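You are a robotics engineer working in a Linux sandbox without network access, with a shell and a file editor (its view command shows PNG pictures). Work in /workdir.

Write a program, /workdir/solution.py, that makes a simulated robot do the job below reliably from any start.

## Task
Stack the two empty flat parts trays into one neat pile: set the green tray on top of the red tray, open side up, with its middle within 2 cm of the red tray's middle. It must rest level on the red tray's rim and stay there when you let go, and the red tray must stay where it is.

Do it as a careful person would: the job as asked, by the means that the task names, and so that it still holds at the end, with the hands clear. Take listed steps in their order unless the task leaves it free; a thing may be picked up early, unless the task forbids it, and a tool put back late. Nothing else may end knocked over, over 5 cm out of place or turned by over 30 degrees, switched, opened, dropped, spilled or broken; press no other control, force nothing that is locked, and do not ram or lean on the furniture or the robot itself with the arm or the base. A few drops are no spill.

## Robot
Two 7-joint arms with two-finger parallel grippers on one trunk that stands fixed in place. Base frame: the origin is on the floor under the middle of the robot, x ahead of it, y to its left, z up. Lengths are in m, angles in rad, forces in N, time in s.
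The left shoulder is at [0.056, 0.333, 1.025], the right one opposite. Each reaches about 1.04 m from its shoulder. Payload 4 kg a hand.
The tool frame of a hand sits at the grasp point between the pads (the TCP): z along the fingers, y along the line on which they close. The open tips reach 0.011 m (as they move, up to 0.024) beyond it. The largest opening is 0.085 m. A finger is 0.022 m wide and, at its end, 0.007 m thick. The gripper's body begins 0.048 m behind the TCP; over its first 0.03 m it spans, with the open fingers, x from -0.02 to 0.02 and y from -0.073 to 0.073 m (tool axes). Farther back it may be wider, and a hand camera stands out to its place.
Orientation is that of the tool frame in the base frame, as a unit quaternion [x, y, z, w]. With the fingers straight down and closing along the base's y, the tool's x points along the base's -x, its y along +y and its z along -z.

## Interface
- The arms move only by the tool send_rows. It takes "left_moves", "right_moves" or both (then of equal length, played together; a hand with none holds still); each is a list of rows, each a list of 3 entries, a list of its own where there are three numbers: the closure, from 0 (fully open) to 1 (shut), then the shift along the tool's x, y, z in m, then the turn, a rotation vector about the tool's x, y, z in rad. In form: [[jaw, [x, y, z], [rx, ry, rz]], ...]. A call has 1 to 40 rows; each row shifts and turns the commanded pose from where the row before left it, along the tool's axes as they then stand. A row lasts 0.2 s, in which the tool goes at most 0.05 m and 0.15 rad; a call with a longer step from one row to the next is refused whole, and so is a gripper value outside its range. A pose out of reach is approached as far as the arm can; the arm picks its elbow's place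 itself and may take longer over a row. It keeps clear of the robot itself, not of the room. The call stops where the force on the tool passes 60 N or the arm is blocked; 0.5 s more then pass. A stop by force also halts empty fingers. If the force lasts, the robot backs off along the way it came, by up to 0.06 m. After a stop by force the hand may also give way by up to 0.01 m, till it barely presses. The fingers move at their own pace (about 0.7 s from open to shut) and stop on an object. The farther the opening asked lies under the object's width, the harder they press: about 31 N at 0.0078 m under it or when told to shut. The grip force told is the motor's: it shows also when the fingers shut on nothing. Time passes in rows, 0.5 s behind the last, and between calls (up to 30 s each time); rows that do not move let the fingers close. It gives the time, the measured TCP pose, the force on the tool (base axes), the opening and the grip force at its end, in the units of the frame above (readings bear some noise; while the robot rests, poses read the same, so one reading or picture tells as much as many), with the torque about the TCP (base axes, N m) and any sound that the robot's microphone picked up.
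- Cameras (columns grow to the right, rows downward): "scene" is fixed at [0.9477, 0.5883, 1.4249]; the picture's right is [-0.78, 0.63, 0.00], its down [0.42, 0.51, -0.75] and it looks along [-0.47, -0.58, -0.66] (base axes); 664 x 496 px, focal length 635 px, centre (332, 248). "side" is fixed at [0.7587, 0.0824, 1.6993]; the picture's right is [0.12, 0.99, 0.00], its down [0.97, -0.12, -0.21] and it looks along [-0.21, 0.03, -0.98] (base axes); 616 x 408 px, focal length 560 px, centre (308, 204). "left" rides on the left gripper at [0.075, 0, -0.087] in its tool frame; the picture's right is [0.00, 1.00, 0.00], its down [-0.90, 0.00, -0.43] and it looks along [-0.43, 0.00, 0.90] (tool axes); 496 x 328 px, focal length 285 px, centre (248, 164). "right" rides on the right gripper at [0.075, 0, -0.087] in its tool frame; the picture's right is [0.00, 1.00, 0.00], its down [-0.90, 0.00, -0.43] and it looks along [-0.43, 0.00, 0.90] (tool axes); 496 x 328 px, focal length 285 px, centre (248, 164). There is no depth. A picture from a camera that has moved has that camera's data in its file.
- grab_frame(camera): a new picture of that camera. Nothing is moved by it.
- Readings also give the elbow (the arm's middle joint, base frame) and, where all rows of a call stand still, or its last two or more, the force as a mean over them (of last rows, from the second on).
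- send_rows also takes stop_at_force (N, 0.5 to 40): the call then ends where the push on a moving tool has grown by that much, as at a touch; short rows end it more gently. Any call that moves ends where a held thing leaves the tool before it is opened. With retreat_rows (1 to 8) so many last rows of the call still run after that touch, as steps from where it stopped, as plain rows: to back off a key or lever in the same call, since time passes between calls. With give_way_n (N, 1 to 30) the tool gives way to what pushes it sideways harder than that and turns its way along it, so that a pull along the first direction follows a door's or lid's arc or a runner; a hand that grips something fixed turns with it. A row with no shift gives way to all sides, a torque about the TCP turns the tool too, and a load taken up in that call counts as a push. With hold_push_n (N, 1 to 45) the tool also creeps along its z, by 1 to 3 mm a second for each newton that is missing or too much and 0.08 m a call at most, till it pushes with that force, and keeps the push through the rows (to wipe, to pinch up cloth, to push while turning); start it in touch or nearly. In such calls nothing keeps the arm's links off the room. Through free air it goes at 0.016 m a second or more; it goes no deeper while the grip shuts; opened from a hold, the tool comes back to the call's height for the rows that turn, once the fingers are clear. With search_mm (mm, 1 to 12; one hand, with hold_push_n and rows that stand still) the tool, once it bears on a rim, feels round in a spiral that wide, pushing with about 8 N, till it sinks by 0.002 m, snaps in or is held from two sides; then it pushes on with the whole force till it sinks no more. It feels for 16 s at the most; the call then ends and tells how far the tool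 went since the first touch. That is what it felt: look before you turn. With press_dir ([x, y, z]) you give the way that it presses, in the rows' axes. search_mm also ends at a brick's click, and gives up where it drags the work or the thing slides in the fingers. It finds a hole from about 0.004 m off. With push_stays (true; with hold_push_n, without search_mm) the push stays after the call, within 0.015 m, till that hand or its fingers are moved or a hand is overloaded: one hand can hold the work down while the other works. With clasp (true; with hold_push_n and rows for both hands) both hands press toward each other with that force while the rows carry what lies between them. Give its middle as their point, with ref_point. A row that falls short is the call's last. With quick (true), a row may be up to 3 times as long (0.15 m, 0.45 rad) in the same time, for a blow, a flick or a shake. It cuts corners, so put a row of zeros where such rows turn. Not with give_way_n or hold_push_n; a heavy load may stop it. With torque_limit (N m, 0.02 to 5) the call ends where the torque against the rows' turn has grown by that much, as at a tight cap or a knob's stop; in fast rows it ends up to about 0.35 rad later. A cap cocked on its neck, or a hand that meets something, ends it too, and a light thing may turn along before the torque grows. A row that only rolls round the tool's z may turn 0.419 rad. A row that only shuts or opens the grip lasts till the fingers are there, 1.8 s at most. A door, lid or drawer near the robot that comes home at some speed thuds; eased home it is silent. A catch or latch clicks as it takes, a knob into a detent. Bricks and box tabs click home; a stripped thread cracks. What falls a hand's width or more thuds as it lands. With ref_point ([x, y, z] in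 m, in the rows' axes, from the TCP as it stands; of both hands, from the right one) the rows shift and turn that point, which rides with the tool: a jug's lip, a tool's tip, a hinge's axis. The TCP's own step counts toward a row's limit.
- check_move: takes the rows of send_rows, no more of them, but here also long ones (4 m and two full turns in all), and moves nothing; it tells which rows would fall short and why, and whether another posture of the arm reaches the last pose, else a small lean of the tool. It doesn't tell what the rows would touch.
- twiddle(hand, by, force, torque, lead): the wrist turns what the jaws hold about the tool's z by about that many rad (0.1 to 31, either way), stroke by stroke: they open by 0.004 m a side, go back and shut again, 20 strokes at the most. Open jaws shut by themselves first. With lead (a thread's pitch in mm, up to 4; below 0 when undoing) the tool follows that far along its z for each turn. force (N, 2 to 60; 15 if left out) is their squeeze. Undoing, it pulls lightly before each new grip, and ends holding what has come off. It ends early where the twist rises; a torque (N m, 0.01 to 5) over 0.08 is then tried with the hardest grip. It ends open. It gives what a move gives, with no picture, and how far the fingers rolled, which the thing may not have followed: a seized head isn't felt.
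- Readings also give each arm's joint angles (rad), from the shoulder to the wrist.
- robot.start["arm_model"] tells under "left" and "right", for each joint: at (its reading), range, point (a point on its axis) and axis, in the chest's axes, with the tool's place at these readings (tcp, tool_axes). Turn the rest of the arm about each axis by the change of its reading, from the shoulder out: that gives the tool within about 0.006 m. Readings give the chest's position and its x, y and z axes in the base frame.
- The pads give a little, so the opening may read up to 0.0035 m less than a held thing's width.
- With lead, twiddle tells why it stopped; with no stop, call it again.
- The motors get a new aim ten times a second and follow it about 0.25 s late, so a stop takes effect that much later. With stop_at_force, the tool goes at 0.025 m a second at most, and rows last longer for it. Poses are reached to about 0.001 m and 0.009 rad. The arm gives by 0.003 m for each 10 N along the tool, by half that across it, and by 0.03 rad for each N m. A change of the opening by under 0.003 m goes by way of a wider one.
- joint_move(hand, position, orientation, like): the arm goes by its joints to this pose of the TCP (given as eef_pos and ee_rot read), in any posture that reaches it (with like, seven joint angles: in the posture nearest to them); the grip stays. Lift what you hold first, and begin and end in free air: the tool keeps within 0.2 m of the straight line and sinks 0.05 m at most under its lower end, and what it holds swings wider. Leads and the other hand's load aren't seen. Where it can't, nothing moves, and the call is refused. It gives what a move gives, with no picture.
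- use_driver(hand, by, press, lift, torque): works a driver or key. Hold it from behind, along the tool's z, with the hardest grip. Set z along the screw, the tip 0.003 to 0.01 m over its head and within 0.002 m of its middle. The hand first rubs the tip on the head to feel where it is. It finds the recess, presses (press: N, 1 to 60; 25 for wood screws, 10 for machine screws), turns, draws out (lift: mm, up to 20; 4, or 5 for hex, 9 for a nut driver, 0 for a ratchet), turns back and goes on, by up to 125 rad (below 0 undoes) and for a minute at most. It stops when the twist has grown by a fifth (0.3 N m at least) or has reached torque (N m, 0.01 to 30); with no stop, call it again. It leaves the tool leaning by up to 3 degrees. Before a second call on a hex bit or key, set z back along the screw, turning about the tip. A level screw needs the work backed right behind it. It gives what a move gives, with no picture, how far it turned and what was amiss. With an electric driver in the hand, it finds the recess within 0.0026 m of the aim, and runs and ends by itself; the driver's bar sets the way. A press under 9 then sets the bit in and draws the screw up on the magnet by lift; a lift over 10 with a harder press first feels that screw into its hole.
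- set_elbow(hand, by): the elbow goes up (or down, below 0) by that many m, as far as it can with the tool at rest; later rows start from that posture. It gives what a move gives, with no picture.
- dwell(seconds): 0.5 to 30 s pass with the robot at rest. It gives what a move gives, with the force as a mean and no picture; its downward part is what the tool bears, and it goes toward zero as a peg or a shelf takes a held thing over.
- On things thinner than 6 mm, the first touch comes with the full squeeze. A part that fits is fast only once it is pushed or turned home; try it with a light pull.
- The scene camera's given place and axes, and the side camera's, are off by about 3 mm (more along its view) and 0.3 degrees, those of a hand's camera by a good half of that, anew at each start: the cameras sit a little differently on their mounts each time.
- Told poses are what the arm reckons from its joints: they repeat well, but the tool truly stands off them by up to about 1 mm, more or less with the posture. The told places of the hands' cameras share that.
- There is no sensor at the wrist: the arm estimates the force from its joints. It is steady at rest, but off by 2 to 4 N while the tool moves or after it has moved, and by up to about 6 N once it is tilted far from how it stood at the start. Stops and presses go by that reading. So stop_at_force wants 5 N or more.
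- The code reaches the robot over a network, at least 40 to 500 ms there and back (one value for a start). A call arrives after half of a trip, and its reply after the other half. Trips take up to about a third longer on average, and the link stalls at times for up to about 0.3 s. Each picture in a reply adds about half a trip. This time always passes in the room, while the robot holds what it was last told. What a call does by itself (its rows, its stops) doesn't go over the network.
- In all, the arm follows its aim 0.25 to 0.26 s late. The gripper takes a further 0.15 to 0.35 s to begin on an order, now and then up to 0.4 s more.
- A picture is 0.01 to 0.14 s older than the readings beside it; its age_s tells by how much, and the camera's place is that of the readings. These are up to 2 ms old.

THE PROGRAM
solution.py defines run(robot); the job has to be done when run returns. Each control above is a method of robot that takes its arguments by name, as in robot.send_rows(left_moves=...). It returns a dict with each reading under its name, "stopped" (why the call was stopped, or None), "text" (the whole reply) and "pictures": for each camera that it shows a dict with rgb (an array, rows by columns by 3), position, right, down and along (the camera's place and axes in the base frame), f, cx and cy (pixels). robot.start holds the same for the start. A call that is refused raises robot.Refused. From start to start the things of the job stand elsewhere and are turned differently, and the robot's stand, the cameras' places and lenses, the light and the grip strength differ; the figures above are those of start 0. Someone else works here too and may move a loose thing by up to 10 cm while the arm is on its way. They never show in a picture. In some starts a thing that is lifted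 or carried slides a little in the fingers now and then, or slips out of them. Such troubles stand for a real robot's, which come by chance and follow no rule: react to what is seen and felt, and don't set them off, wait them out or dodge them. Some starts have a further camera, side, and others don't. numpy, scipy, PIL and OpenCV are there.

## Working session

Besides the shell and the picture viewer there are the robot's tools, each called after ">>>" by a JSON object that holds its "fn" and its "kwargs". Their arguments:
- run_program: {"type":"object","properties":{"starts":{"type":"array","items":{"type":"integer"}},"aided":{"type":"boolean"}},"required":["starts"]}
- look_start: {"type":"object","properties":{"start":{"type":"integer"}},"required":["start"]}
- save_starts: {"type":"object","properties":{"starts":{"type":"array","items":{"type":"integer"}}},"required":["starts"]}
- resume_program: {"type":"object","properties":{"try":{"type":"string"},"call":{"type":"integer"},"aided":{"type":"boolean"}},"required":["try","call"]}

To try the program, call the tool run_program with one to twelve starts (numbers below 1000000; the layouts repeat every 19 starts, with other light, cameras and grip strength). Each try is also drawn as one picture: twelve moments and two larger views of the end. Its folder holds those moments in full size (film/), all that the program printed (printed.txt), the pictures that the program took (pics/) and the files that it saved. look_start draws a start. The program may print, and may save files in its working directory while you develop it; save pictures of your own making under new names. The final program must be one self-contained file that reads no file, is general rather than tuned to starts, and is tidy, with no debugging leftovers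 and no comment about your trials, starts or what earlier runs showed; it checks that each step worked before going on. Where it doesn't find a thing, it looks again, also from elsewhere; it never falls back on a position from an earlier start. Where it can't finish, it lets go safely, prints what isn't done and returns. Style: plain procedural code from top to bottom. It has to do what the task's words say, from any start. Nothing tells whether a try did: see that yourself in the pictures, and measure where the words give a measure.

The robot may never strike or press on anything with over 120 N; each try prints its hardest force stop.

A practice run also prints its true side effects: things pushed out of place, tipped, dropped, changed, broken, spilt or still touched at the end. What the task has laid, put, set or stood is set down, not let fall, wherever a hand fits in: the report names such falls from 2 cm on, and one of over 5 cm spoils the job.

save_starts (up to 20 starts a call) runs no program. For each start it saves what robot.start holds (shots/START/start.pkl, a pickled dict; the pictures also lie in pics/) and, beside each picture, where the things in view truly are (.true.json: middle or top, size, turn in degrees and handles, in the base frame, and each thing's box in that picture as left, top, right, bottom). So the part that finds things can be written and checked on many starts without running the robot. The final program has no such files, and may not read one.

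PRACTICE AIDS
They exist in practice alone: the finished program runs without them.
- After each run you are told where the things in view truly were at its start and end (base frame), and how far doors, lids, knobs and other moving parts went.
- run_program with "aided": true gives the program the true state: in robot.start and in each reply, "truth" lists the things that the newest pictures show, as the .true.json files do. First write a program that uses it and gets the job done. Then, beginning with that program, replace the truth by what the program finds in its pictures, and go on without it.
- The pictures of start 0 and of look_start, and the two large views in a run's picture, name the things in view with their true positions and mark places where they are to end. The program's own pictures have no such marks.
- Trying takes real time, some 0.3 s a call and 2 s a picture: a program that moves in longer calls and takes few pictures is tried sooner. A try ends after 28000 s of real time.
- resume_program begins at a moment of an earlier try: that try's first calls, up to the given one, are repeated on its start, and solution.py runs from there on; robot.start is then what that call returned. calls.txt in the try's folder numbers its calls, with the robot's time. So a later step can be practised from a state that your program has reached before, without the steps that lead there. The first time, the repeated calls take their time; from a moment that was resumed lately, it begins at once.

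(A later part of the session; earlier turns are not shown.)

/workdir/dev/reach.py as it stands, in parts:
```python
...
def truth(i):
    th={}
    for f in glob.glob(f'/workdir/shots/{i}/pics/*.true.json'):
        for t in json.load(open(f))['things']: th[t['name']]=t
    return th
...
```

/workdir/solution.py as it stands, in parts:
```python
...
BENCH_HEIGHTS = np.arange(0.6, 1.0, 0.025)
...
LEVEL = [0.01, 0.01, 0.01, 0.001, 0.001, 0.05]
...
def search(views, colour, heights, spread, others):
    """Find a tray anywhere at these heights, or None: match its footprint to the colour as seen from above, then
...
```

```bash
cd /workdir && wc -l solution.py && sed -n 1,420p solution.py
```

```text
754 solution.py
"""Stack the green parts tray on the red one.

The trays are as wide as the open jaws, so a hand pinches the middle of one wall, leaning along that wall where
it needs the reach. Tray poses come from fitting a tray's outline to the colour edges in all pictures at once.
A tray's pose has its origin in the tray's middle, x along its length and z through its open side.
"""
import cv2
import numpy as np
from scipy.ndimage import map_coordinates
from scipy.optimize import least_squares
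from scipy.spatial.transform import Rotation

# The trays. The outline runs along the bevelled rim or foot, each given as (inset, height above the middle).
LENGTH, WIDTH, HEIGHT, WALL, CORNER = 0.120, 0.085, 0.022, 0.003, 0.010
RIM_EDGE, FOOT_EDGE = (0.0, 0.0105), (0.001, -0.0095)

# The robot.
HANDS = ("left", "right")
SHOULDER = {"left": np.array([0.06, 0.33, 1.025]), "right": np.array([0.06, -0.33, 1.025])}
UPPER_ARM, FOREARM, WRIST = 0.421, 0.314, 0.310
TIP, FINGER = 0.024, 0.022
OPEN, AJAR, SHUT = 0.0, 0.6, 1.0

# The moves.
HOVER = 0.12        # back along the fingers from a pinch, for a view of the whole tray
ABOVE = 0.035       # up from a pinch, with the finger tips clear of the rim
CARRY = 0.042       # of the carried tray's foot above the bench
GAP = 0.010         # left under the tray before it is lowered by touch
ROUNDS = 12

# The space in which trays are looked for.
CELL = 0.005
GRID = np.stack(np.meshgrid(np.arange(0.35, 1.25, CELL), np.arange(-0.9, 0.9, CELL), [0.0], indexing="ij"), -1)[:, :, 0]
BENCH_HEIGHTS = np.arange(0.6, 1.0, 0.025)

# How far a tray may be from its expected pose: shift (m) and turn (rad) in its own axes.
FREE = [0.01, 0.01, 0.01, 0.1, 0.1, 0.05]
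LEVEL = [0.01, 0.01, 0.01, 0.001, 0.001, 0.05]
ON_BENCH = [0.01, 0.01, 0.002, 0.001, 0.001, 0.05]

UP = np.array([0.0, 0.0, 1.0])


class Setback(Exception):
    """A step did not work; the job starts over from a new look."""


# ---------------------------------------------------------------- geometry

def frame(position=(0, 0, 0), turn=(0, 0, 0)):
    """The 4 x 4 pose with this position and rotation vector."""
    pose = np.eye(4)
    pose[:3, :3] = Rotation.from_rotvec(turn).as_matrix()
    pose[:3, 3] = position
    return pose


def level_pose(x, y, z, yaw):
    """A level pose, or an array of them."""
    x, y, z, yaw = np.broadcast_arrays(x, y, z, yaw)
    cos, sin, zero = np.cos(yaw), np.sin(yaw), np.zeros(yaw.shape)
    entries = [cos, -sin, zero, x, sin, cos, zero, y, zero, zero, zero + 1, z, zero, zero, zero, zero + 1]
    return np.stack(entries, -1).reshape(yaw.shape + (4, 4))


def at_height(pose, z):
    return level_pose(pose[..., 0, 3], pose[..., 1, 3], z, yaw_of(pose))


def shifted(pose, shift):
    moved = pose.copy()
    moved[..., :3, 3] += shift
    return moved


def apply(pose, points):
    return points @ pose[:3, :3].T + pose[:3, 3]


def wrap(angle, period=2 * np.pi):
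    return (angle + period / 2) % period - period / 2


def yaw_of(pose):
    return np.arctan2(pose[..., 1, 0], pose[..., 0, 0])


def tilt_of(pose):
    return np.arccos(np.clip(pose[2, 2], -1, 1))


def turn_between(first, second):
    return Rotation.from_matrix(first[:3, :3].T @ second[:3, :3]).as_rotvec()


def is_near(first, second, distance, angle):
    return (np.linalg.norm(first[:3, 3] - second[:3, 3]) < distance
            and np.linalg.norm(turn_between(first, second)) < angle)


def tool_pose(reading, hand):
    return frame(reading[hand + "_eef_pos"], Rotation.from_quat(reading[hand + "_ee_rot"]).as_rotvec())


def tray_wall(index):
    """Outward normal, direction, distance from the middle and half length of a wall, in tray axes."""
    axes = level_pose(0, 0, 0, index * np.pi / 2)
    depth, span = (WIDTH / 2, LENGTH / 2) if index % 2 else (LENGTH / 2, WIDTH / 2)
    return axes[:3, 0], axes[:3, 1], depth, span


def link_box(start, end, radius):
    turn = Rotation.align_vectors([end - start], [UP])[0].as_rotvec()
    return frame((start + end) / 2, turn), np.array([radius, radius, np.linalg.norm(end - start) / 2 + radius])


def robot_boxes(reading, camera):
    """Boxes (pose, half sizes) round those parts of the robot that can hide a tray from this camera."""
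    boxes = []
    for hand in HANDS:
        tool, gap = tool_pose(reading, hand), reading[hand + "_width"] / 2
        parts = []
        for side in (-1, 1):
            parts += [((0, side * (gap + 0.003), 0), (0.012, 0.006, 0.025)),
                      ((0, side * (gap + 0.010), -0.015), (0.015, 0.011, 0.02)),
                      ((0, side * 0.037, -0.055), (0.02, 0.037, 0.03))]
        if camera != hand:
            parts += [((0.015, 0, -0.125), (0.085, 0.048, 0.065)), ((0, 0, -0.26), (0.055, 0.06, 0.11))]
            elbow = np.array(reading[hand + "_elbow"])
            boxes += [link_box(SHOULDER[hand], elbow, 0.06), link_box(elbow, apply(tool, -WRIST * UP), 0.06)]
        boxes += [(tool @ frame(middle), np.array(half)) for middle, half in parts]
    return boxes


def hidden(eye, points, boxes):
    """Which points have one of the boxes between themselves and the eye."""
    result = np.zeros(points.shape[:-1], bool)
    for pose, half in boxes:
        origin = (eye - pose[:3, 3]) @ pose[:3, :3]
        rays = (points - eye) @ pose[:3, :3] + 1e-12
        near, far = (-half - origin) / rays, (half - origin) / rays
        enter, leave = np.minimum(near, far).max(axis=-1), np.maximum(near, far).min(axis=-1)
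        result |= (enter < leave) & (enter < 1) & (leave > 0)
    return result


# ---------------------------------------------------------------- pictures

def make_view(camera, picture, reading):
    """A picture's camera model, its colour tests (above 0 where they hold) and the part that the robot leaves free."""
    red, green, blue = cv2.split(cv2.GaussianBlur(picture["rgb"].astype(np.float32), (0, 0), 0.7))
    axes = Rotation.from_matrix(np.column_stack([picture["right"], picture["down"], picture["along"]]))
    pose = frame(picture["position"], axes.as_rotvec())
    centre = np.array([picture["cx"], picture["cy"]]) - 0.5
    height, width = red.shape
    columns, rows = np.meshgrid(np.arange(1.5, width, 4) - centre[0], np.arange(1.5, height, 4) - centre[1])
    rays = 2 * np.dstack([columns / picture["f"], rows / picture["f"], np.ones(rows.shape)])
    free = ~hidden(pose[:3, 3], apply(pose, rays), robot_boxes(reading, camera))
    free = cv2.resize(free.astype(np.float32), (width, height))
    free[:4] = free[-4:] = free[:, :4] = free[:, -4:] = 0
    return {"on_hand": camera in HANDS, "pose": pose, "f": picture["f"], "centre": centre, "free": free,
            "is": {"green": (green - np.maximum(red, blue)) / (green + 15) - 0.11,
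                   "red": (red - green - 1.5 * np.abs(green - blue)) / (red + 15) - 0.2,
                   "bench": (blue - green) / (blue + 15) + 0.02},
            "chroma": {"green": green - (red + blue) / 2, "red": red - 1.5 * green + 0.5 * blue}}


def project(view, points):
    local = (points - view["pose"][:3, 3]) @ view["pose"][:3, :3]
    return view["centre"] + view["f"] * local[..., :2] / np.maximum(local[..., 2:], 1e-3)


def sample(image, pixels):
    return map_coordinates(image, [pixels[..., 1], pixels[..., 0]], order=1, mode="nearest")


def outline(pose, eye):
    """Points of a tray's outline as seen from the eye, and the outline's direction there, in tray axes."""
    points, directions = [], []
    eye = apply(np.linalg.inv(pose), eye)
    for out, along, depth, span in map(tray_wall, range(4)):
        inset, height = FOOT_EDGE if eye @ out > depth else RIM_EDGE
        for place in np.linspace(CORNER - span, span - CORNER, int(span / 0.002)):
            points.append(out * (depth - inset) + along * place + UP * height)
            directions.append(along)
    return np.array(points), np.array(directions)


def find_edges(view, colour, poses, reach):
    """Where a tray's colour ends within reach of its outline: tray points, pixels, normals and the count tried."""
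    pose, eye = poses[colour], view["pose"][:3, 3]
    points, directions = outline(pose, eye)
    half = np.array([LENGTH + 0.004, WIDTH + 0.004, HEIGHT]) / 2
    others = [(poses[other], half) for other in poses if other != colour]
    pixels = project(view, apply(pose, points))
    seen = (sample(view["free"], pixels) > 0.9) & ~hidden(eye, apply(pose, points), others)
    points, directions, pixels = points[seen], directions[seen], pixels[seen]
    normals = (project(view, apply(pose, points + 0.001 * directions)) - pixels)[:, ::-1] * [1, -1]
    normals /= np.linalg.norm(normals, axis=1, keepdims=True)
    normals *= np.sign(np.sum(normals * (pixels - project(view, pose[:3, 3])), axis=1, keepdims=True))

    span = 3 + reach * view["f"] / np.linalg.norm(pose[:3, 3] - eye)
    steps = np.arange(-span, span, 0.5)
    inside = sample(view["is"][colour], pixels[:, None] + steps[:, None] * normals[:, None]) > 0
    ends = inside[:, :-5] & inside[:, 2:-3] & ~inside[:, 3:-2] & ~inside[:, 5:]
    pixels += steps[2:-3][np.argmin(np.where(ends, np.abs(steps[2:-3]), np.inf), axis=1)][:, None] * normals

    steps = np.arange(-2.5, 2.6, 0.5)
    profile = sample(view["chroma"][colour], pixels[:, None] + steps[:, None] * normals[:, None])
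    slopes = np.maximum(-np.diff(profile, axis=1), 0) ** 3 + 1e-9
    pixels += (slopes @ (steps[1:] - 0.25) / slopes.sum(axis=1))[:, None] * normals
    found = ends.any(axis=1) & (sample(view["free"], pixels) > 0.9)
    return points[found], pixels[found], normals[found], len(points)


def fit(views, guesses, spreads):
    """Fit the trays to their edges. Gives the poses and, for each tray, how many outline points met an edge and
    how many were in sight. The hand's camera is the reference; the fixed ones may shift a little to agree."""
    colours = list(guesses)
    camera_spreads = [[1e-5] * 6 + [0.3] if view["on_hand"] else [0.005] * 3 + [0.006] * 3 + [0.4] for view in views]
    scale = np.concatenate([spreads[colour] for colour in colours] + camera_spreads)

    def unpack(x):
        trays, cameras = np.split(x * scale, [6 * len(colours)])
        return ({c: guesses[c] @ frame(d[:3], d[3:]) for c, d in zip(colours, trays.reshape(-1, 6))},
                [dict(v, pose=v["pose"] @ frame(d[:3], d[3:6]), bleed=d[6])
                 for v, d in zip(views, cameras.reshape(-1, 7))])

    def misses(x, edges):
        poses, cameras = unpack(x)
        return [np.sum((project(cameras[i], apply(poses[c], points)) - pixels) * normals, axis=1) + cameras[i]["bleed"]
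                for (i, c), (points, pixels, normals, _) in edges.items()]

    def residuals(x, edges, slack):
        miss = np.concatenate(misses(x, edges))
        return np.concatenate([0.7 * np.sign(miss) * np.sqrt(slack * np.log1p((miss / slack) ** 2)), x])

    x = np.zeros(len(scale))
    for reach in (0.016, 0.012, 0.006, 0.003, 0.002):
        poses, cameras = unpack(x)
        edges = {(i, c): find_edges(view, c, poses, reach) for i, view in enumerate(cameras) for c in colours}
        x = least_squares(residuals, x, args=(edges, 350 * reach), max_nfev=15, ftol=1e-3).x
    support = {colour: np.zeros(2) for colour in colours}
    for (i, colour), miss in zip(edges, misses(x, edges)):
        support[colour] += [np.sum(np.abs(miss) < 1.5), edges[i, colour][3]]
    return unpack(x)[0], support


def is_confirmed(support):
    return support[1] >= 20 and support[0] >= 0.8 * support[1]


def is_refuted(support):
    return support[1] >= 20 and support[0] < 0.8 * support[1]


def search(views, colour, heights, spread, others):
    """Find a tray anywhere at these heights, or None: match its footprint to the colour as seen from above, then
    keep the best match whose outline fits. The others are known trays that may hide it."""
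    matches = []
    for z in heights:
        evidence = np.zeros(GRID.shape[:2], np.float32)
        for view in views:
            pixels = project(view, GRID + z * UP)
            other_colour = np.where(sample(view["is"]["green"], pixels) > 0, 0, -1)
            evidence += sample(view["free"], pixels) * np.where(sample(view["is"][colour], pixels) > 0, 1, other_colour)
        x, y = np.mgrid[-20:21, -20:21] * CELL
        for yaw in np.arange(0, np.pi, np.pi / 18):
            outside = np.maximum(np.abs(x * np.cos(yaw) + y * np.sin(yaw)) - LENGTH / 2,
                                 np.abs(y * np.cos(yaw) - x * np.sin(yaw)) - WIDTH / 2)
            footprint = np.select([outside < 0.003, outside < 0.010, outside < 0.025], [1, 0, -0.7]).astype(np.float32)
            score = cv2.filter2D(evidence, -1, footprint, borderType=cv2.BORDER_CONSTANT)
            cell = np.unravel_index(np.argmax(score), score.shape)
            matches.append((score[cell], level_pose(GRID[cell][0], GRID[cell][1], z, yaw)))
    tried = []
    for _, guess in sorted(matches, key=lambda match: -match[0]):
        if len(tried) < 8 and not any(is_near(guess, earlier, 0.02, 0.2) for earlier in tried):
            tried.append(guess)
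            poses, support = fit(views, {**others, colour: guess}, {"green": FREE, "red": LEVEL, colour: spread})
            if is_confirmed(support[colour]) and support[colour][0] >= 35:
                return poses[colour]
    return None


def map_bench(views, trays):
    """For each cell of the grid, its distance from the nearest thing but the green tray, and from the bench's edge."""
    points = GRID + (trays["red"][2, 3] - HEIGHT / 2) * UP
    by_green = np.linalg.norm(points - trays["green"][:3, 3], axis=-1) < 0.11
    bare = np.zeros(GRID.shape[:2], bool)
    for view in views:
        pixels = project(view, points)
        fits = (sample(view["is"]["bench"], pixels) > 0) | by_green & (sample(view["is"]["green"], pixels) > -0.15)
        bare |= fits & (sample(view["free"], pixels) > 0.9)
    bare = cv2.morphologyEx(bare.astype(np.uint8), cv2.MORPH_CLOSE, np.ones((2, 2)))
    bench = cv2.morphologyEx(bare, cv2.MORPH_CLOSE, np.ones((31, 31)))
    return [CELL * cv2.distanceTransform(area, cv2.DIST_L2, 5) for area in (bare, bench)]


def map_value(grid_map, points):
    return sample(grid_map, (points - GRID[0, 0])[..., 1::-1] / CELL)


# ---------------------------------------------------------------- looking

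def look(job, hands):
    """Let the arms settle, then take a view from these hands and from each fixed camera."""
    job["now"] = job["robot"].dwell(seconds=0.5)
    cameras = list(hands) + [name for name in job["robot"].start["pictures"] if name not in HANDS]
    return [make_view(name, job["robot"].grab_frame(camera=name)["pictures"][name], job["now"]) for name in cameras]


def locate(job, views):
    """Update the poses of both trays; one that isn't where it was is searched for. Tells which ones are seen."""
    trays, spreads = dict(job["trays"]), {"green": FREE, "red": ON_BENCH}
    poses, support = fit(views, trays, spreads)
    for colour, lifts in (("green", (0, HEIGHT, CARRY)), ("red", (0,))):
        if not is_confirmed(support[colour]):
            others = {other: poses[other] for other in poses if other != colour and is_confirmed(support[other])}
            found = search(views, colour, job["bench"] + HEIGHT / 2 + np.array(lifts), spreads[colour], others)
            if found is not None:
                flipped = abs(wrap(yaw_of(found) - yaw_of(trays[colour]))) > np.pi / 2
                trays[colour] = found @ frame(turn=UP * np.pi * flipped)
                poses, support = fit(views, trays, spreads)
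    trays["red"] = at_height(poses["red"], job["bench"] + HEIGHT / 2)
    if tilt_of(poses["green"]) < np.radians(2.5):
        trays["green"] = at_height(poses["green"], poses["green"][2, 3])
        poses, support = fit(views, trays, dict(spreads, green=LEVEL))
    job["trays"].update({colour: poses[colour] for colour in poses if is_confirmed(support[colour])})
    return support


def first_sight(job, views):
    """Find both trays and the bench's height with nothing known yet."""
    green = search(views, "green", BENCH_HEIGHTS, LEVEL, {})
    if green is not None:
        red = search(views, "red", [green[2, 3]], LEVEL, {"green": green})
        if red is not None:
            job["bench"] = (green[2, 3] + red[2, 3] - HEIGHT) / 2
            job["trays"] = {"green": green, "red": red}


def survey(job):
    """Find both trays and the free bench: from where the arms are, with them aside, then from above the bench."""
    lookouts = [None, "aside"] + [(hand, azimuth) for hand in HANDS for azimuth in (0.0, -0.45, 0.45)]
    for lookout in lookouts:
        if lookout == "aside":
            for hand in HANDS:
                swing_aside(job, hand)
        elif lookout:
            hand, azimuth = lookout
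            pose = level_pose(0, 0, 0, azimuth) @ frame(turn=(0, -0.6, 0)) @ frame(turn=(np.pi, 0, 0))
            get_ready(job, hand, shifted(pose, SHOULDER[hand] + 0.7 * np.array([np.cos(azimuth), np.sin(azimuth), 0])))
        views = look(job, [job["hand"]] if job["hand"] else [])
        if not job["trays"]:
            first_sight(job, views)
        if job["trays"] and all(map(is_confirmed, locate(job, views).values())):
            job["room"], job["edge"] = map_bench(views, job["trays"])
            return
    raise Setback("the trays are not both in sight")


def is_stacked(job, tolerance):
    green, red = job["trays"]["green"], job["trays"]["red"]
    offset = green[:3, 3] - red[:3, 3]
    skew = abs(wrap(yaw_of(green) - yaw_of(red), np.pi)) - job["skew"]
    return (np.hypot(*offset[:2]) < tolerance and abs(offset[2] - HEIGHT) < 0.006
            and tilt_of(green) < np.radians(2.5) and skew < 10 * tolerance)


# ---------------------------------------------------------------- planning

def make_pinches():
    """Tool poses, in tray axes, that pinch the middle of a wall, with the camera on the hand's upper side."""
    pinches, costs = [], []
    for out, along, depth, _ in map(tray_wall, range(4)):
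        for ahead in (along, -along):
            for lean in np.radians(np.arange(0, 56, 5)):
                x, z = ahead * np.cos(lean) + UP * np.sin(lean), ahead * np.sin(lean) - UP * np.cos(lean)
                lowest_corner = (out * (depth - WALL / 2) + UP * (WALL + 0.004 - HEIGHT / 2)
                                 - ahead * FINGER / 2 * np.cos(2 * lean))
                pinch = frame(lowest_corner + x * FINGER / 2 - z * TIP)
                pinch[:3, :3] = np.column_stack([x, np.cross(z, x), z])
                pinches.append(pinch)
                costs.append(1.2 * lean ** 2 + 10 * depth)
    return np.array(pinches), np.array(costs)


def hover_pose(tool):
    return shifted(tool, -HOVER * tool[..., :3, 2])


def beside(goal, pinch):
    """A tray pose short of the goal from which the hand's camera sees three sides of what lies at the goal."""
    shift = -0.045 * np.sign(np.sum(pinch[..., :3, 1] * pinch[..., :3, 3], -1))[..., None] * pinch[..., :3, 1]
    shift -= 0.03 * pinch[..., :3, 2] * [1, 1, 0]
    return goal @ level_pose(shift[..., 0], shift[..., 1], 0, 0)


def strain(hand, tool, reach):
    """How awkward tool poses are with the elbow up: a stretched arm, a straight or twisted wrist. Out of reach: inf."""
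    wrist = tool[..., :3, 3] - WRIST * tool[..., :3, 2] - SHOULDER[hand]
    distance, azimuth = np.linalg.norm(wrist, axis=-1), np.arctan2(wrist[..., 1], wrist[..., 0])
    cosine = (FOREARM ** 2 + distance ** 2 - UPPER_ARM ** 2) / (2 * FOREARM * distance)
    pitch = np.arcsin(wrist[..., 2] / distance) - np.arccos(np.clip(cosine, -1, 1))
    outward = tool[..., 0, 2] * np.cos(azimuth) + tool[..., 1, 2] * np.sin(azimuth)
    bend = outward * np.sin(pitch) - tool[..., 2, 2] * np.cos(pitch)
    twist = np.abs(wrap(yaw_of(tool) - azimuth))
    cost = 8 * np.maximum(distance - 0.69, 0) + 2 * np.maximum(0.4 - bend, 0) + 0.1 * twist
    return np.where((distance < reach) & (bend > 0.05) & (twist < 1.9), cost, np.inf)


def pick_costs(job, hand, tray, pinch):
    """The cost of pinching trays at these poses; inf where the hand would meet the red tray or the bench."""
    tool = tray @ pinch
    sections = ((0.022, 0.011, 0.026), (0.0, 0.011, 0.03), (-0.02, 0.02, 0.045), (-0.05, 0.02, 0.065))
    corners = [(x, y, z, 1) for z, thick, wide in sections for x in (-thick, thick) for y in (-wide, 0, wide)]
    x, y, z, _ = np.moveaxis(np.linalg.inv(job["trays"]["red"]) @ tool @ np.transpose(corners), -2, 0)
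    in_red = (np.abs(x) < LENGTH / 2 + 0.006) & (np.abs(y) < WIDTH / 2 + 0.006) & (z < HEIGHT / 2)
    blocked = np.any(in_red | (z < -HEIGHT / 2 - 0.004), axis=-1)
    crowded = map_value(job["room"], tool[..., :3, 3] + TIP * tool[..., :3, 2]) < 0.035
```

```bash
cd /workdir && sed -n 421,900p solution.py
```

```text
    awkward = np.maximum(strain(hand, tool, 0.72), strain(hand, hover_pose(tool), 0.72))
    return np.where(blocked, np.inf, awkward + 0.2 * crowded)


def carry_costs(job, hand, tray, goal, pinch, reach):
    """The cost of carrying trays to these goals; it grows where the way passes near the bench's edge."""
    z = job["bench"] + HEIGHT / 2 + CARRY
    stop = beside(at_height(goal, z), pinch)
    turn = wrap(yaw_of(goal) - yaw_of(tray))
    worst = strain(hand, shifted(goal, ABOVE * UP) @ pinch, reach)
    for part in (0, 0.25, 0.5, 0.75, 1):
        place = (1 - part) * tray[..., :3, 3] + part * stop[..., :3, 3]
        on_way = level_pose(place[..., 0], place[..., 1], z, yaw_of(tray) + part * turn)
        worst = np.maximum(worst, strain(hand, on_way @ pinch, reach))
    return worst + 0.1 * np.abs(turn) + 20 * np.maximum(0.07 - map_value(job["edge"], stop[..., :3, 3]), 0)


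def stack_goals(job):
    """The poses for the green tray on the red one: either way round, and askew only if the job allows it."""
    red = job["trays"]["red"]
    turns = np.array([0, np.pi])[:, None] + np.unique([-job["skew"], job["skew"]])
    return level_pose(red[0, 3], red[1, 3], red[2, 3] + HEIGHT, yaw_of(red) + turns.ravel())


def bench_goals(job):
    """Poses for the green tray on the roomiest parts of the bench near it."""
    green, red = job["trays"]["green"][:3, 3], job["trays"]["red"][:3, 3]
    spots = GRID[::4, ::4].reshape(-1, 3) + (job["bench"] + HEIGHT / 2) * UP
    spots = spots[(np.linalg.norm(spots - green, axis=1) < 0.3) & (np.linalg.norm(spots - red, axis=1) > 0.18)]
    room = map_value(job["room"], spots)
    spots = spots[room >= min(0.095, 0.9 * room.max())]
    spots = spots[::1 + len(spots) // 40]
    return level_pose(spots[:, :1], spots[:, 1:2], spots[:, 2:], np.arange(12) * np.pi / 6).reshape(-1, 4, 4)


def plan(job):
    """Choose hand, pinch and goal. Where no pinch suits both trays, the goal is a place for a change of grip;
    where the red tray can't be reached in line with its walls at all, the green one may go on askew."""
    pinches, pinch_costs = make_pinches()

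    def costs(trays, goals):
        trays, goals = trays[..., None, :, :], goals[..., None, :, :]
        return np.stack([pinch_costs + pick_costs(job, hand, trays, pinches)
                         + carry_costs(job, hand, trays, goals, pinches, 0.72) for hand in HANDS], -2)

    green = job["trays"]["green"]
    for job["skew"] in np.radians([0, 15, 30, 45]):
        for final in (True, False):
            goals = stack_goals(job) if final else bench_goals(job)
            total = costs(green, goals) + job["failed"]
            if not final:
                onward = costs(goals[:, None], stack_goals(job)).min(axis=(1, 2, 3))
                total += (onward + 2 * np.linalg.norm(goals[:, :3, 3] - green[:3, 3], axis=1))[:, None, None]
            if np.isfinite(total.min()):
                goal, hand, pinch = np.unravel_index(np.argmin(total), total.shape)
                job["choice"] = hand, pinch
                return HANDS[hand], pinches[pinch], goals[goal], final
    raise Setback("no pinch reaches both trays")


# ---------------------------------------------------------------- moving

def rows_between(start, goal, jaw, step, turn_step, pivot):
    """Rows from one tool pose to another in which the pivot, a pose in tool axes, goes straight and turns evenly."""
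    first, last = start @ pivot, goal @ pivot
    shift, turn = last[:3, 3] - first[:3, 3], turn_between(first, last)
    angle = np.linalg.norm(turn)
    count = int(max((np.linalg.norm(shift) + angle * np.linalg.norm(pivot[:3, 3])) / step, angle / turn_step)) + 1
    poses = [shifted(first @ frame(turn=part * turn), part * shift) @ np.linalg.inv(pivot)
             for part in np.linspace(0, 1, count + 1)]
    return [[jaw, (np.linalg.inv(a) @ b)[:3, 3].tolist(), turn_between(a, b).tolist()] for a, b in zip(poses, poses[1:])]


def travel(job, hand, goal, jaw, step=0.035, pivot=np.eye(4), **guard):
    """Send the tool toward a pose. Gives the reason if the robot stopped on the way."""
    rows = rows_between(tool_pose(job["now"], hand), goal, jaw, step, 0.11, pivot)
    for first in range(0, len(rows), 40):
        job["now"] = job["robot"].send_rows(**{hand + "_moves": rows[first:first + 40]}, **guard)
        if job["now"]["stopped"]:
            break
    return job["now"]["stopped"]


def go(job, hand, goal, jaw, step=0.035, pivot=np.eye(4)):
    """Bring the tool to a pose, and check that it got there and still holds what it held."""
    for _ in range(3):
        stopped = travel(job, hand, goal, jaw, step, pivot)
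        if jaw == SHUT:
            check_hold(job, hand)
        if stopped:
            raise Setback(stopped)
        if is_near(tool_pose(job["now"], hand), goal, 0.004, 0.025):
            return
    job["failed"][job["choice"]] = np.inf
    raise Setback(f"the {hand} hand did not get to its pose")


def set_jaws(job, hand, jaw):
    job["now"] = job["robot"].send_rows(**{hand + "_moves": [[jaw, [0, 0, 0], [0, 0, 0]]]})


def is_holding(job, hand):
    return 0.001 < job["now"][hand + "_width"] < 0.006 and job["now"][hand + "_finger_force"] > 5


def check_hold(job, hand):
    if not is_holding(job, hand):
        raise Setback("the green tray is not between the fingers")


def ready_pose(hand, tool):
    """The tool's orientation, high over the bench and drawn back toward the shoulder."""
    wrist = (tool[:3, 3] - WRIST * tool[:3, 2] - SHOULDER[hand]) * [1, 1, 0]
    pose = shifted(tool, -wrist * max(0.0, 1 - 0.53 / np.linalg.norm(wrist)))
    pose[2, 3] = max(1.02, tool[2, 3])
    return pose


def swing_aside(job, hand):
    """Turn an idle arm outward about its shoulder."""
    tool, outward = tool_pose(job["now"], hand), np.sign(SHOULDER[hand][1])
    x, y, _ = tool[:3, 3] - SHOULDER[hand]
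    swing = 0.55 - outward * np.arctan2(y, x)
    if swing > 0.1:
        axis = frame(SHOULDER[hand])
        goal = axis @ frame(turn=UP * outward * swing) @ np.linalg.inv(axis) @ tool
        stopped = travel(job, hand, goal, OPEN, 0.045, np.linalg.inv(tool) @ axis)
        if stopped:
            raise Setback(stopped)


def get_ready(job, hand, tool):
    """Clear the other arm away and bring this one, elbow up, to the ready pose for this tool pose."""
    swing_aside(job, HANDS[hand == "left"])
    job["hand"], pose = hand, ready_pose(hand, tool)
    x, y, _ = apply(pose, -WRIST * UP) - SHOULDER[hand]
    shoulder_turn = np.arctan2(y, x) * job["robot"].start["arm_model"][hand]["axis"][0][2]
    job["now"] = job["robot"].joint_move(hand=hand, position=pose[:3, 3].tolist(),
                                         orientation=Rotation.from_matrix(pose[:3, :3]).as_quat().tolist(),
                                         like=[float(shoulder_turn), 0.55, 0.0, 1.3, 0.0, 0.9, 0.0])
    if job["now"]["stopped"]:
        raise Setback(job["now"]["stopped"])


def can_follow(job, hand, poses):
    """Ask the robot whether the tool can pass through these poses from where it is."""
    poses = [tool_pose(job["now"], hand)] + poses
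    rows = [row for a, b in zip(poses, poses[1:]) for row in rows_between(a, b, OPEN, 0.2, 0.6, np.eye(4))]
    return hand + " hand would fall short" not in job["robot"].check_move(**{hand + "_moves": rows})


# ---------------------------------------------------------------- the steps of the job

def see_green(job, hand):
    """Look at the green tray while it lies free. Lying on the bench, it also shows the bench's height."""
    support = locate(job, look(job, [hand]))
    if not is_confirmed(support["green"]):
        raise Setback("the green tray is not in sight")
    green = job["trays"]["green"]
    if tilt_of(green) < np.radians(2.5) and green[2, 3] < job["bench"] + HEIGHT + 0.002:
        job["bench"] = green[2, 3] - HEIGHT / 2
        job["trays"]["red"] = at_height(job["trays"]["red"], green[2, 3])
    return support


def approach(job, hand, pinch):
    """Hover over the green tray and check that both trays are still where the plan has them."""
    planned = dict(job["trays"])
    get_ready(job, hand, planned["green"] @ pinch)
    go(job, hand, hover_pose(planned["green"] @ pinch), OPEN)
    see_green(job, hand)
    for colour, pose in planned.items():
        if not is_near(job["trays"][colour], pose, 0.025, 0.15):
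            raise Setback(f"the {colour} tray is not where it was")


def pick_up(job, hand, pinch, goal):
    """Pinch the green tray's wall and lift the tray, level, to the carrying height."""
    z = job["bench"] + HEIGHT / 2 + CARRY
    green = job["trays"]["green"]
    way = [green, at_height(green, z), beside(at_height(goal, z), pinch), goal]
    if not can_follow(job, hand, [pose @ pinch for pose in way]):
        job["failed"][job["choice"]] = np.inf
        raise Setback("the arm can't make the planned move")
    go(job, hand, green @ frame(ABOVE * UP) @ pinch, AJAR)
    see_green(job, hand)
    if not is_near(job["trays"]["green"], green, 0.008, 0.08):
        raise Setback("the green tray is not where it was")
    green = job["trays"]["green"]
    touched = travel(job, hand, green @ pinch, AJAR, 0.005, stop_at_force=8)
    if not is_near(tool_pose(job["now"], hand), green @ pinch, 0.007, 0.05):
        raise Setback("the fingers did not get down beside the wall")
    if touched:
        go(job, hand, shifted(tool_pose(job["now"], hand), 0.003 * UP), AJAR)
    set_jaws(job, hand, SHUT)
    check_hold(job, hand)
    job["grip"] = np.linalg.inv(green) @ tool_pose(job["now"], hand)
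    move_tray(job, hand, at_height(green, z), 0.01)


def move_tray(job, hand, pose, step):
    go(job, hand, pose @ job["grip"], SHUT, step, np.linalg.inv(job["grip"]))


def see_held(job, hand):
    """Measure how the green tray sits in the fingers, and where the red one is. Tells if red has been lost."""
    views = look(job, [hand])
    check_hold(job, hand)
    tool, red = tool_pose(job["now"], hand), job["trays"]["red"]
    job["trays"]["green"] = tool @ np.linalg.inv(job["grip"])
    support = locate(job, views)
    if not is_confirmed(support["green"]):
        raise Setback("the green tray is not seen in the fingers")
    job["grip"] = np.linalg.inv(job["trays"]["green"]) @ tool
    if is_refuted(support["red"]):
        raise Setback("the red tray is not where it was")
    return red


def lower_to_touch(job, hand, depth):
    """Lower the held tray by up to this depth, till it bears on something. Tells whether it does."""
    goal = shifted(tool_pose(job["now"], hand), -depth * UP)
    return bool(travel(job, hand, goal, SHUT, 0.002, stop_at_force=5.5))


def release(job, hand):
    """Open the fingers, raise them clear of the wall and draw back to where the hand's camera sees the tray."""
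    set_jaws(job, hand, AJAR)
    tool = tool_pose(job["now"], hand)
    job["grip"] = None
    travel(job, hand, shifted(tool, ABOVE * UP), AJAR, 0.01)
    travel(job, hand, hover_pose(tool), OPEN)


def best_goal(job, hand, goals):
    """The goal that is easiest to reach with the present grip, or None."""
    green = tool_pose(job["now"], hand) @ np.linalg.inv(job["grip"])
    costs = carry_costs(job, hand, green, goals, job["grip"], 0.73)
    costs += 2 * np.linalg.norm(goals[:, :3, 3] - green[:3, 3], axis=1)
    return goals[np.argmin(costs)] if np.isfinite(costs.min()) else None


def put_on_bench(job, hand, goal):
    move_tray(job, hand, shifted(goal, CARRY * UP), 0.02)
    see_held(job, hand)
    move_tray(job, hand, shifted(goal, GAP * UP), 0.008)
    lower_to_touch(job, hand, GAP + 0.012)
    check_hold(job, hand)
    if (tool_pose(job["now"], hand) @ np.linalg.inv(job["grip"]))[2, 3] > goal[2, 3] + 0.008:
        raise Setback("the green tray did not get down to the bench")


def put_on_red(job, hand):
    """Bring the green tray beside the red one, then over it, then down; a failed check repeats from the first."""
    for _ in range(5):
        goal = best_goal(job, hand, stack_goals(job))
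        if goal is None:
            raise Setback("the red tray is out of reach with this grip")
        high = goal[2, 3] - HEIGHT + CARRY
        move_tray(job, hand, at_height(job["trays"]["green"], high), 0.01)
        move_tray(job, hand, beside(at_height(goal, high), job["grip"]), 0.02)
        if not is_near(see_held(job, hand), job["trays"]["red"], 0.02, 0.15):
            continue
        red = job["trays"]["red"]
        goal = min(stack_goals(job), key=lambda pose: np.linalg.norm(turn_between(pose, goal)))
        move_tray(job, hand, shifted(goal, GAP * UP), 0.012)
        see_held(job, hand)
        if not is_near(job["trays"]["red"], red, 0.004, 0.04):
            continue
        move_tray(job, hand, shifted(goal, GAP / 2 * UP), 0.004)
        lower_to_touch(job, hand, GAP / 2 + 0.010)
        see_held(job, hand)
        if is_near(job["trays"]["red"], red, 0.004, 0.04) and is_near(job["trays"]["green"], goal, 0.004, 0.06):
            return
    raise Setback("the green tray could not be lined up with the red one")


def withdraw(job):
    """Set down what the working hand still holds, on the free bench if it can, and bring the hand clear."""
    hand = job["hand"]
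    if hand is None:
        return
    if job["grip"] is not None and is_holding(job, hand):
        try:
            job["trays"]["green"] = tool_pose(job["now"], hand) @ np.linalg.inv(job["grip"])
            goal = best_goal(job, hand, bench_goals(job))
            if goal is not None:
                move_tray(job, hand, at_height(job["trays"]["green"], goal[2, 3] + CARRY), 0.01)
                move_tray(job, hand, shifted(goal, CARRY * UP), 0.02)
        except Setback as setback:
            print("Setting the tray down where it is:", setback)
        if is_holding(job, hand):
            lower_to_touch(job, hand, CARRY + 0.015)
    if job["now"][hand + "_width"] < 0.06:
        release(job, hand)
    travel(job, hand, ready_pose(hand, tool_pose(job["now"], hand)), OPEN)


def work(job, tolerance):
    """One round: look, plan, and move the green tray once. Tells whether the pile is seen to stand."""
    survey(job)
    hand, pinch, goal, final = plan(job)
    approach(job, hand, pinch)
    if is_stacked(job, tolerance):
        return True
    pick_up(job, hand, pinch, goal)
    see_held(job, hand)
    if final:
        put_on_red(job, hand)
    else:
        put_on_bench(job, hand, goal)
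    release(job, hand)
    job["failed"][:] = 0
    support = see_green(job, hand)
    return not is_refuted(support["red"]) and is_stacked(job, tolerance)


def run(robot):
    job = {"robot": robot, "now": robot.start, "trays": {}, "hand": None, "grip": None, "skew": 0.0, "choice": (0, 0),
           "failed": np.zeros((len(HANDS), len(make_pinches()[0])))}
    for attempt in range(ROUNDS):
        done = False
        try:
            done = work(job, 0.007 if attempt < ROUNDS // 2 else 0.015)
        except Setback as setback:
            print("Starting over:", setback)
        except robot.Refused as refusal:
            job["failed"][job["choice"]] = np.inf
            print("Starting over after a refused move:", refusal)
        withdraw(job)
        if done:
            print("Done: the green tray rests level on the red tray's rim.")
            return
    print("Not done: the green tray is not stacked on the red tray.")
```

```bash
cd /workdir && cat dev/t3.py && cat dev/reach.py | head -40 && ls . runs shots shots/0 shots/0/pics
```

```text
import sys,pickle,time; sys.path.insert(0,'.'); sys.path.insert(0,'dev')
from solution import *
from reach import truth
np.set_printoptions(precision=1,suppress=True,linewidth=200)
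def e(p,t): return np.r_[(p[:3,3]-t['centre'])*1e3,np.degrees(wrap(yaw_of(p)-np.radians(t['yaw']),np.pi))]
tiles=[]
for i in map(int,sys.argv[2].split(',')) if len(sys.argv)>2 else range(19):
    s=pickle.load(open(f'shots/{i}/start.pkl','rb'));th=truth(i)
    views=[make_view(c,s['pictures'][c],s) for c in sys.argv[1].split(',') if c in s['pictures']]
    job={'trays':{},'skew':0,'failed':np.zeros((2,96))};t=time.time()
    first_sight(job,views)
    if not job['trays']: print(i,'NOT FOUND');continue
    sup=locate(job,views);job['room'],job['edge']=map_bench(views,job['trays']);t1=time.time()
    hand,pinch,goal,final=plan(job)
    k=job['choice'][1]
    print(i,e(job['trays']['green'],th['pass tray']),e(job['trays']['red'],th['reject tray']),*sup.values(),hand,'wall',k//24,'lean',k%12*5,final,job['skew'],(goal[:2,3]*100).round(),round(t1-t,1),round(time.time()-t1,1))
    im=np.dstack([np.clip(job['room']*2500,0,255),np.clip(job['edge']*2500,0,255)*.5,(job['room']>0)*120]).astype(np.uint8)
    c=((goal[:3,3]-GRID[0,0])/CELL).astype(int);cv2.circle(im,(int(c[1]),int(c[0])),14,(255,255,255));tiles.append(im)
tiles+=[tiles[0]*0]*(20-len(tiles))
cv2.imwrite('pics/maps.png',np.vstack([np.hstack(tiles[k:k+4]) for k in range(0,20,4)]))
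import numpy as np, json, glob, pickle
def truth(i):
    th={}
    for f in glob.glob(f'/workdir/shots/{i}/pics/*.true.json'):
        for t in json.load(open(f))['things']: th[t['name']]=t
    return th
def wrist(c,yaw,k,s,t,z):
    a=yaw+k*np.pi/2
    n=np.array([np.cos(a),np.sin(a),0]); h=(0.0585,0.041)[k%2]
    u=s*np.array([-n[1],n[0],0])
    zt=u*np.sin(t)+np.array([0,0,-np.cos(t)])
    tip=np.array([c[0],c[1],z])+n*h
    return tip-zt*0.333
def best(g,gy,r,ry,tm):
    out=[]
    for hand,sy in(('L',.33),('R',-.33)):
        S=np.array([.06,sy,1.025])
        for k in range(4):
            for s in(1,-1):
                for t in np.radians(np.arange(0,tm+1,5)):
                    d1=np.linalg.norm(wrist(g,gy,k,s,t,.85)-S)
                    for f in(0,np.pi):
                        d2=np.linalg.norm(wrist(r,ry+f,k,s,t,.86)-S)
                        if max(d1,d2)<.715: out.append((round(np.degrees(t)),hand,k,s,round(d1,3),round(d2,3)))
    return sorted(out)[:2]
if __name__=='__main__':
  for i in range(19):
    th=truth(i);g=th['pass tray'];r=th['reject tray']
    print(i,best(g['centre'],np.radians(g['yaw']),r['centre'],np.radians(r['yaw']),60))
    print('     red only',best(r['centre'],np.radians(r['yaw']),r['centre'],np.radians(r['yaw']),60)[:1],'green only',best(g['centre'],np.radians(g['yaw']),g['centre'],np.radians(g['yaw']),60)[:1])
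.:
dev
pics
runs
shots
solution.py
start0

runs:
002_start2
002_start9
003_start0
003_start10
003_start12
003_start14
003_start15
003_start17
003_start18
003_start3
003_start4
003_start6
003_start7
003_start8

shots:
0
1
10
11
12
13
14
15
16
17
18
2
3
4
5
6
7
8
9

shots/0:
pics
start.pkl

shots/0/pics:
000_left.json
000_left.png
000_left.true.json
000_right.json
000_right.png
000_right.true.json
000_scene.json
000_scene.png
000_scene.true.json
000_side.json
000_side.png
000_side.true.json
```

```bash
cd /workdir && python3 - <<'E'
import re
s=open('solution.py').read()
s=s.replace('''FREE = [0.01, 0.01, 0.01, 0.1, 0.1, 0.05]
''','''FREE = [0.01, 0.01, 0.01, 0.1, 0.1, 0.05]
ANY_HEIGHT = [0.1, 0.1, 0.1, 0.001, 0.001, 0.05]
''')
s=s.replace('''    green = search(views, "green", BENCH_HEIGHTS, LEVEL, {})
    if green is not None:
        red = search(views, "red", [green[2, 3]], LEVEL, {"green": green})
''','''    green = search(views, "green", BENCH_HEIGHTS, ANY_HEIGHT, {})
    if green is not None:
        red = search(views, "red", [green[2, 3]], ANY_HEIGHT, {"green": green})
''')
open('solution.py','w').write(s)
E
python3 dev/t3.py scene
```

```text
0 [-4.4 -1.4 -5.6  0. ] [-3.1  2.2 -1.5 -0.3] [102. 102.] [84. 84.] left wall 3 lean 25 True 0.0 [72. 30.] 1.1 0.0
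1 [ 2.8 -1.7 -3.9  0. ] [3.3 0.9 0.4 0.4] [102. 102.] [102. 102.] right wall 0 lean 35 False 0.0 [81. -6.] 1.2 0.3
2 [-1.3  5.7 -8.2 -0.2] [ -2.   14.2 -20.6  -0.5] [102. 102.] [102. 102.] right wall 2 lean 30 False 0.0 [ 87. -22.] 1.1 0.2
3 [ -5.8 -12.   -5.2  -0.2] [-2.1 -3.5  0.7 -0.5] [102. 102.] [102. 102.] left wall 0 lean 5 True 0.0 [77. 26.] 1.1 0.0
4 [-10.8   7.1 -20.4  -0.3] [ -1.4   6.7 -14.   -0.3] [101. 102.] [102. 102.] left wall 0 lean 35 True 0.0 [90. 10.] 1.1 0.0
5 [ -0.4   3.8 -12.1   0.2] [ -5.6  15.8 -22.3   0.7] [102. 102.] [102. 102.] right wall 0 lean 30 False 0.0 [79. -2.] 1.0 0.3
6 [  4.1   9.7 -14.2  -0.4] [ 1.5  1.1 -4.8 -0.4] [102. 102.] [102. 102.] right wall 0 lean 35 True 0.0 [73. -2.] 1.1 0.0
7 [ -0.3  -8.4 -15.1   0.1] [ 0.8  0.2 -4.2  0.8] [102. 102.] [102. 102.] left wall 1 lean 30 True 0.0 [72. 25.] 1.1 0.0
8 [-2.7 -1.1  1.6  0.2] [-4.8 -2.9 -0.1  0.2] [102. 102.] [102. 102.] left wall 1 lean 35 True 0.0 [73. 26.] 1.1 0.0
9 [ 3.6  9.4 -4.4 -0.3] [ 4.2 10.5 -3.2  0.5] [102. 102.] [102. 102.] right wall 1 lean 0 True 0.0 [ 68. -12.] 1.1 0.0
10 [-1.1  7.3 -5.1 -0.5] [ -3.   12.1 -11.1  -0.5] [102. 102.] [102. 102.] right wall 2 lean 20 True 0.0 [65. -5.] 1.0 0.0
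11 [-1.  -1.  -4.6 -0.2] [ -1.    5.8 -11.6   0.1] [102. 102.] [102. 102.] right wall 0 lean 25 True 0.0 [78.  3.] 1.0 0.0
12 [ -8.2  -5.5 -10.5   0.3] [-5.3 -1.2 -1.3 -0.1] [102. 102.] [102. 102.] right wall 1 lean 35 True 0.0 [77. 19.] 1.1 0.0
13 [  2.4  -1.8 -11.5   0.1] [ 3.   1.3 -8.4  0. ] [102. 102.] [82. 84.] right wall 2 lean 30 True 0.0 [87. -5.] 1.1 0.0
14 [-1.3  4.  -3.8  0. ] [-1.   8.3 -5.2  0.6] [102. 102.] [102. 102.] right wall 0 lean 20 False 0.0 [ 75. -12.] 1.1 0.2
15 [-0.6  5.7 -6.9 -0.8] [-1.7  8.9 -7.9 -0.7] [102. 102.] [102. 102.] left wall 0 lean 50 True 0.0 [76. 18.] 1.2 0.0
16 [ 2.7 -7.5  4.3 -0.1] [ 1.8 -8.8  1.8 -0.1] [102. 102.] [102. 102.] left wall 1 lean 30 True 0.0 [80.  9.] 1.2 0.0
17 [  0.8 -10.3  -6.7  -0.1] [ 3.2 -1.8  1.1  0.2] [102. 102.] [96. 96.] left wall 1 lean 35 True 0.0 [73. 31.] 1.1 0.0
18 [-3.2  3.4 -4.2 -0.3] [-4.9  3.7 -3.3 -0.1] [100. 102.] [102. 102.] right wall 0 lean 35 True 0.0 [75. -5.] 1.1 0.0
```

```bash
cd /workdir && python3 - <<'E'
import sys; sys.path.insert(0,'dev')
from reach import truth
import numpy as np
for i in range(19):
    th=truth(i); g=np.array(th['pass tray']['centre']); r=np.array(th['reject tray']['centre'])
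    out=[]
    for n,t in th.items():
        if 'tray' in n: continue
        c=np.array(t.get('centre',t.get('top'))); 
        d=min(np.hypot(*(c-g)[:2]),np.hypot(*(c-r)[:2]))
        if d<0.26: out.append(f"{n} {np.round(t['size'],3).tolist()} z{c[2]:.3f} dg{np.hypot(*(c-g)[:2]):.2f} dr{np.hypot(*(c-r)[:2]):.2f}")
    print(i,round(np.hypot(*(g-r)[:2]),3),'; '.join(out))
E
```

```text
0 0.312 
1 0.272 
2 0.212 
3 0.32 micro plug [0.015, 0.007, 0.003] z0.802 dg0.36 dr0.11; arm card [0.088, 0.002, 0.03] z0.804 dg0.48 dr0.17
4 0.252 
5 0.414 
6 0.14 
7 0.381 
8 0.425 Traceback (most recent call last):
  File "<stdin>", line 11, in <module>
KeyError: 'size'
```

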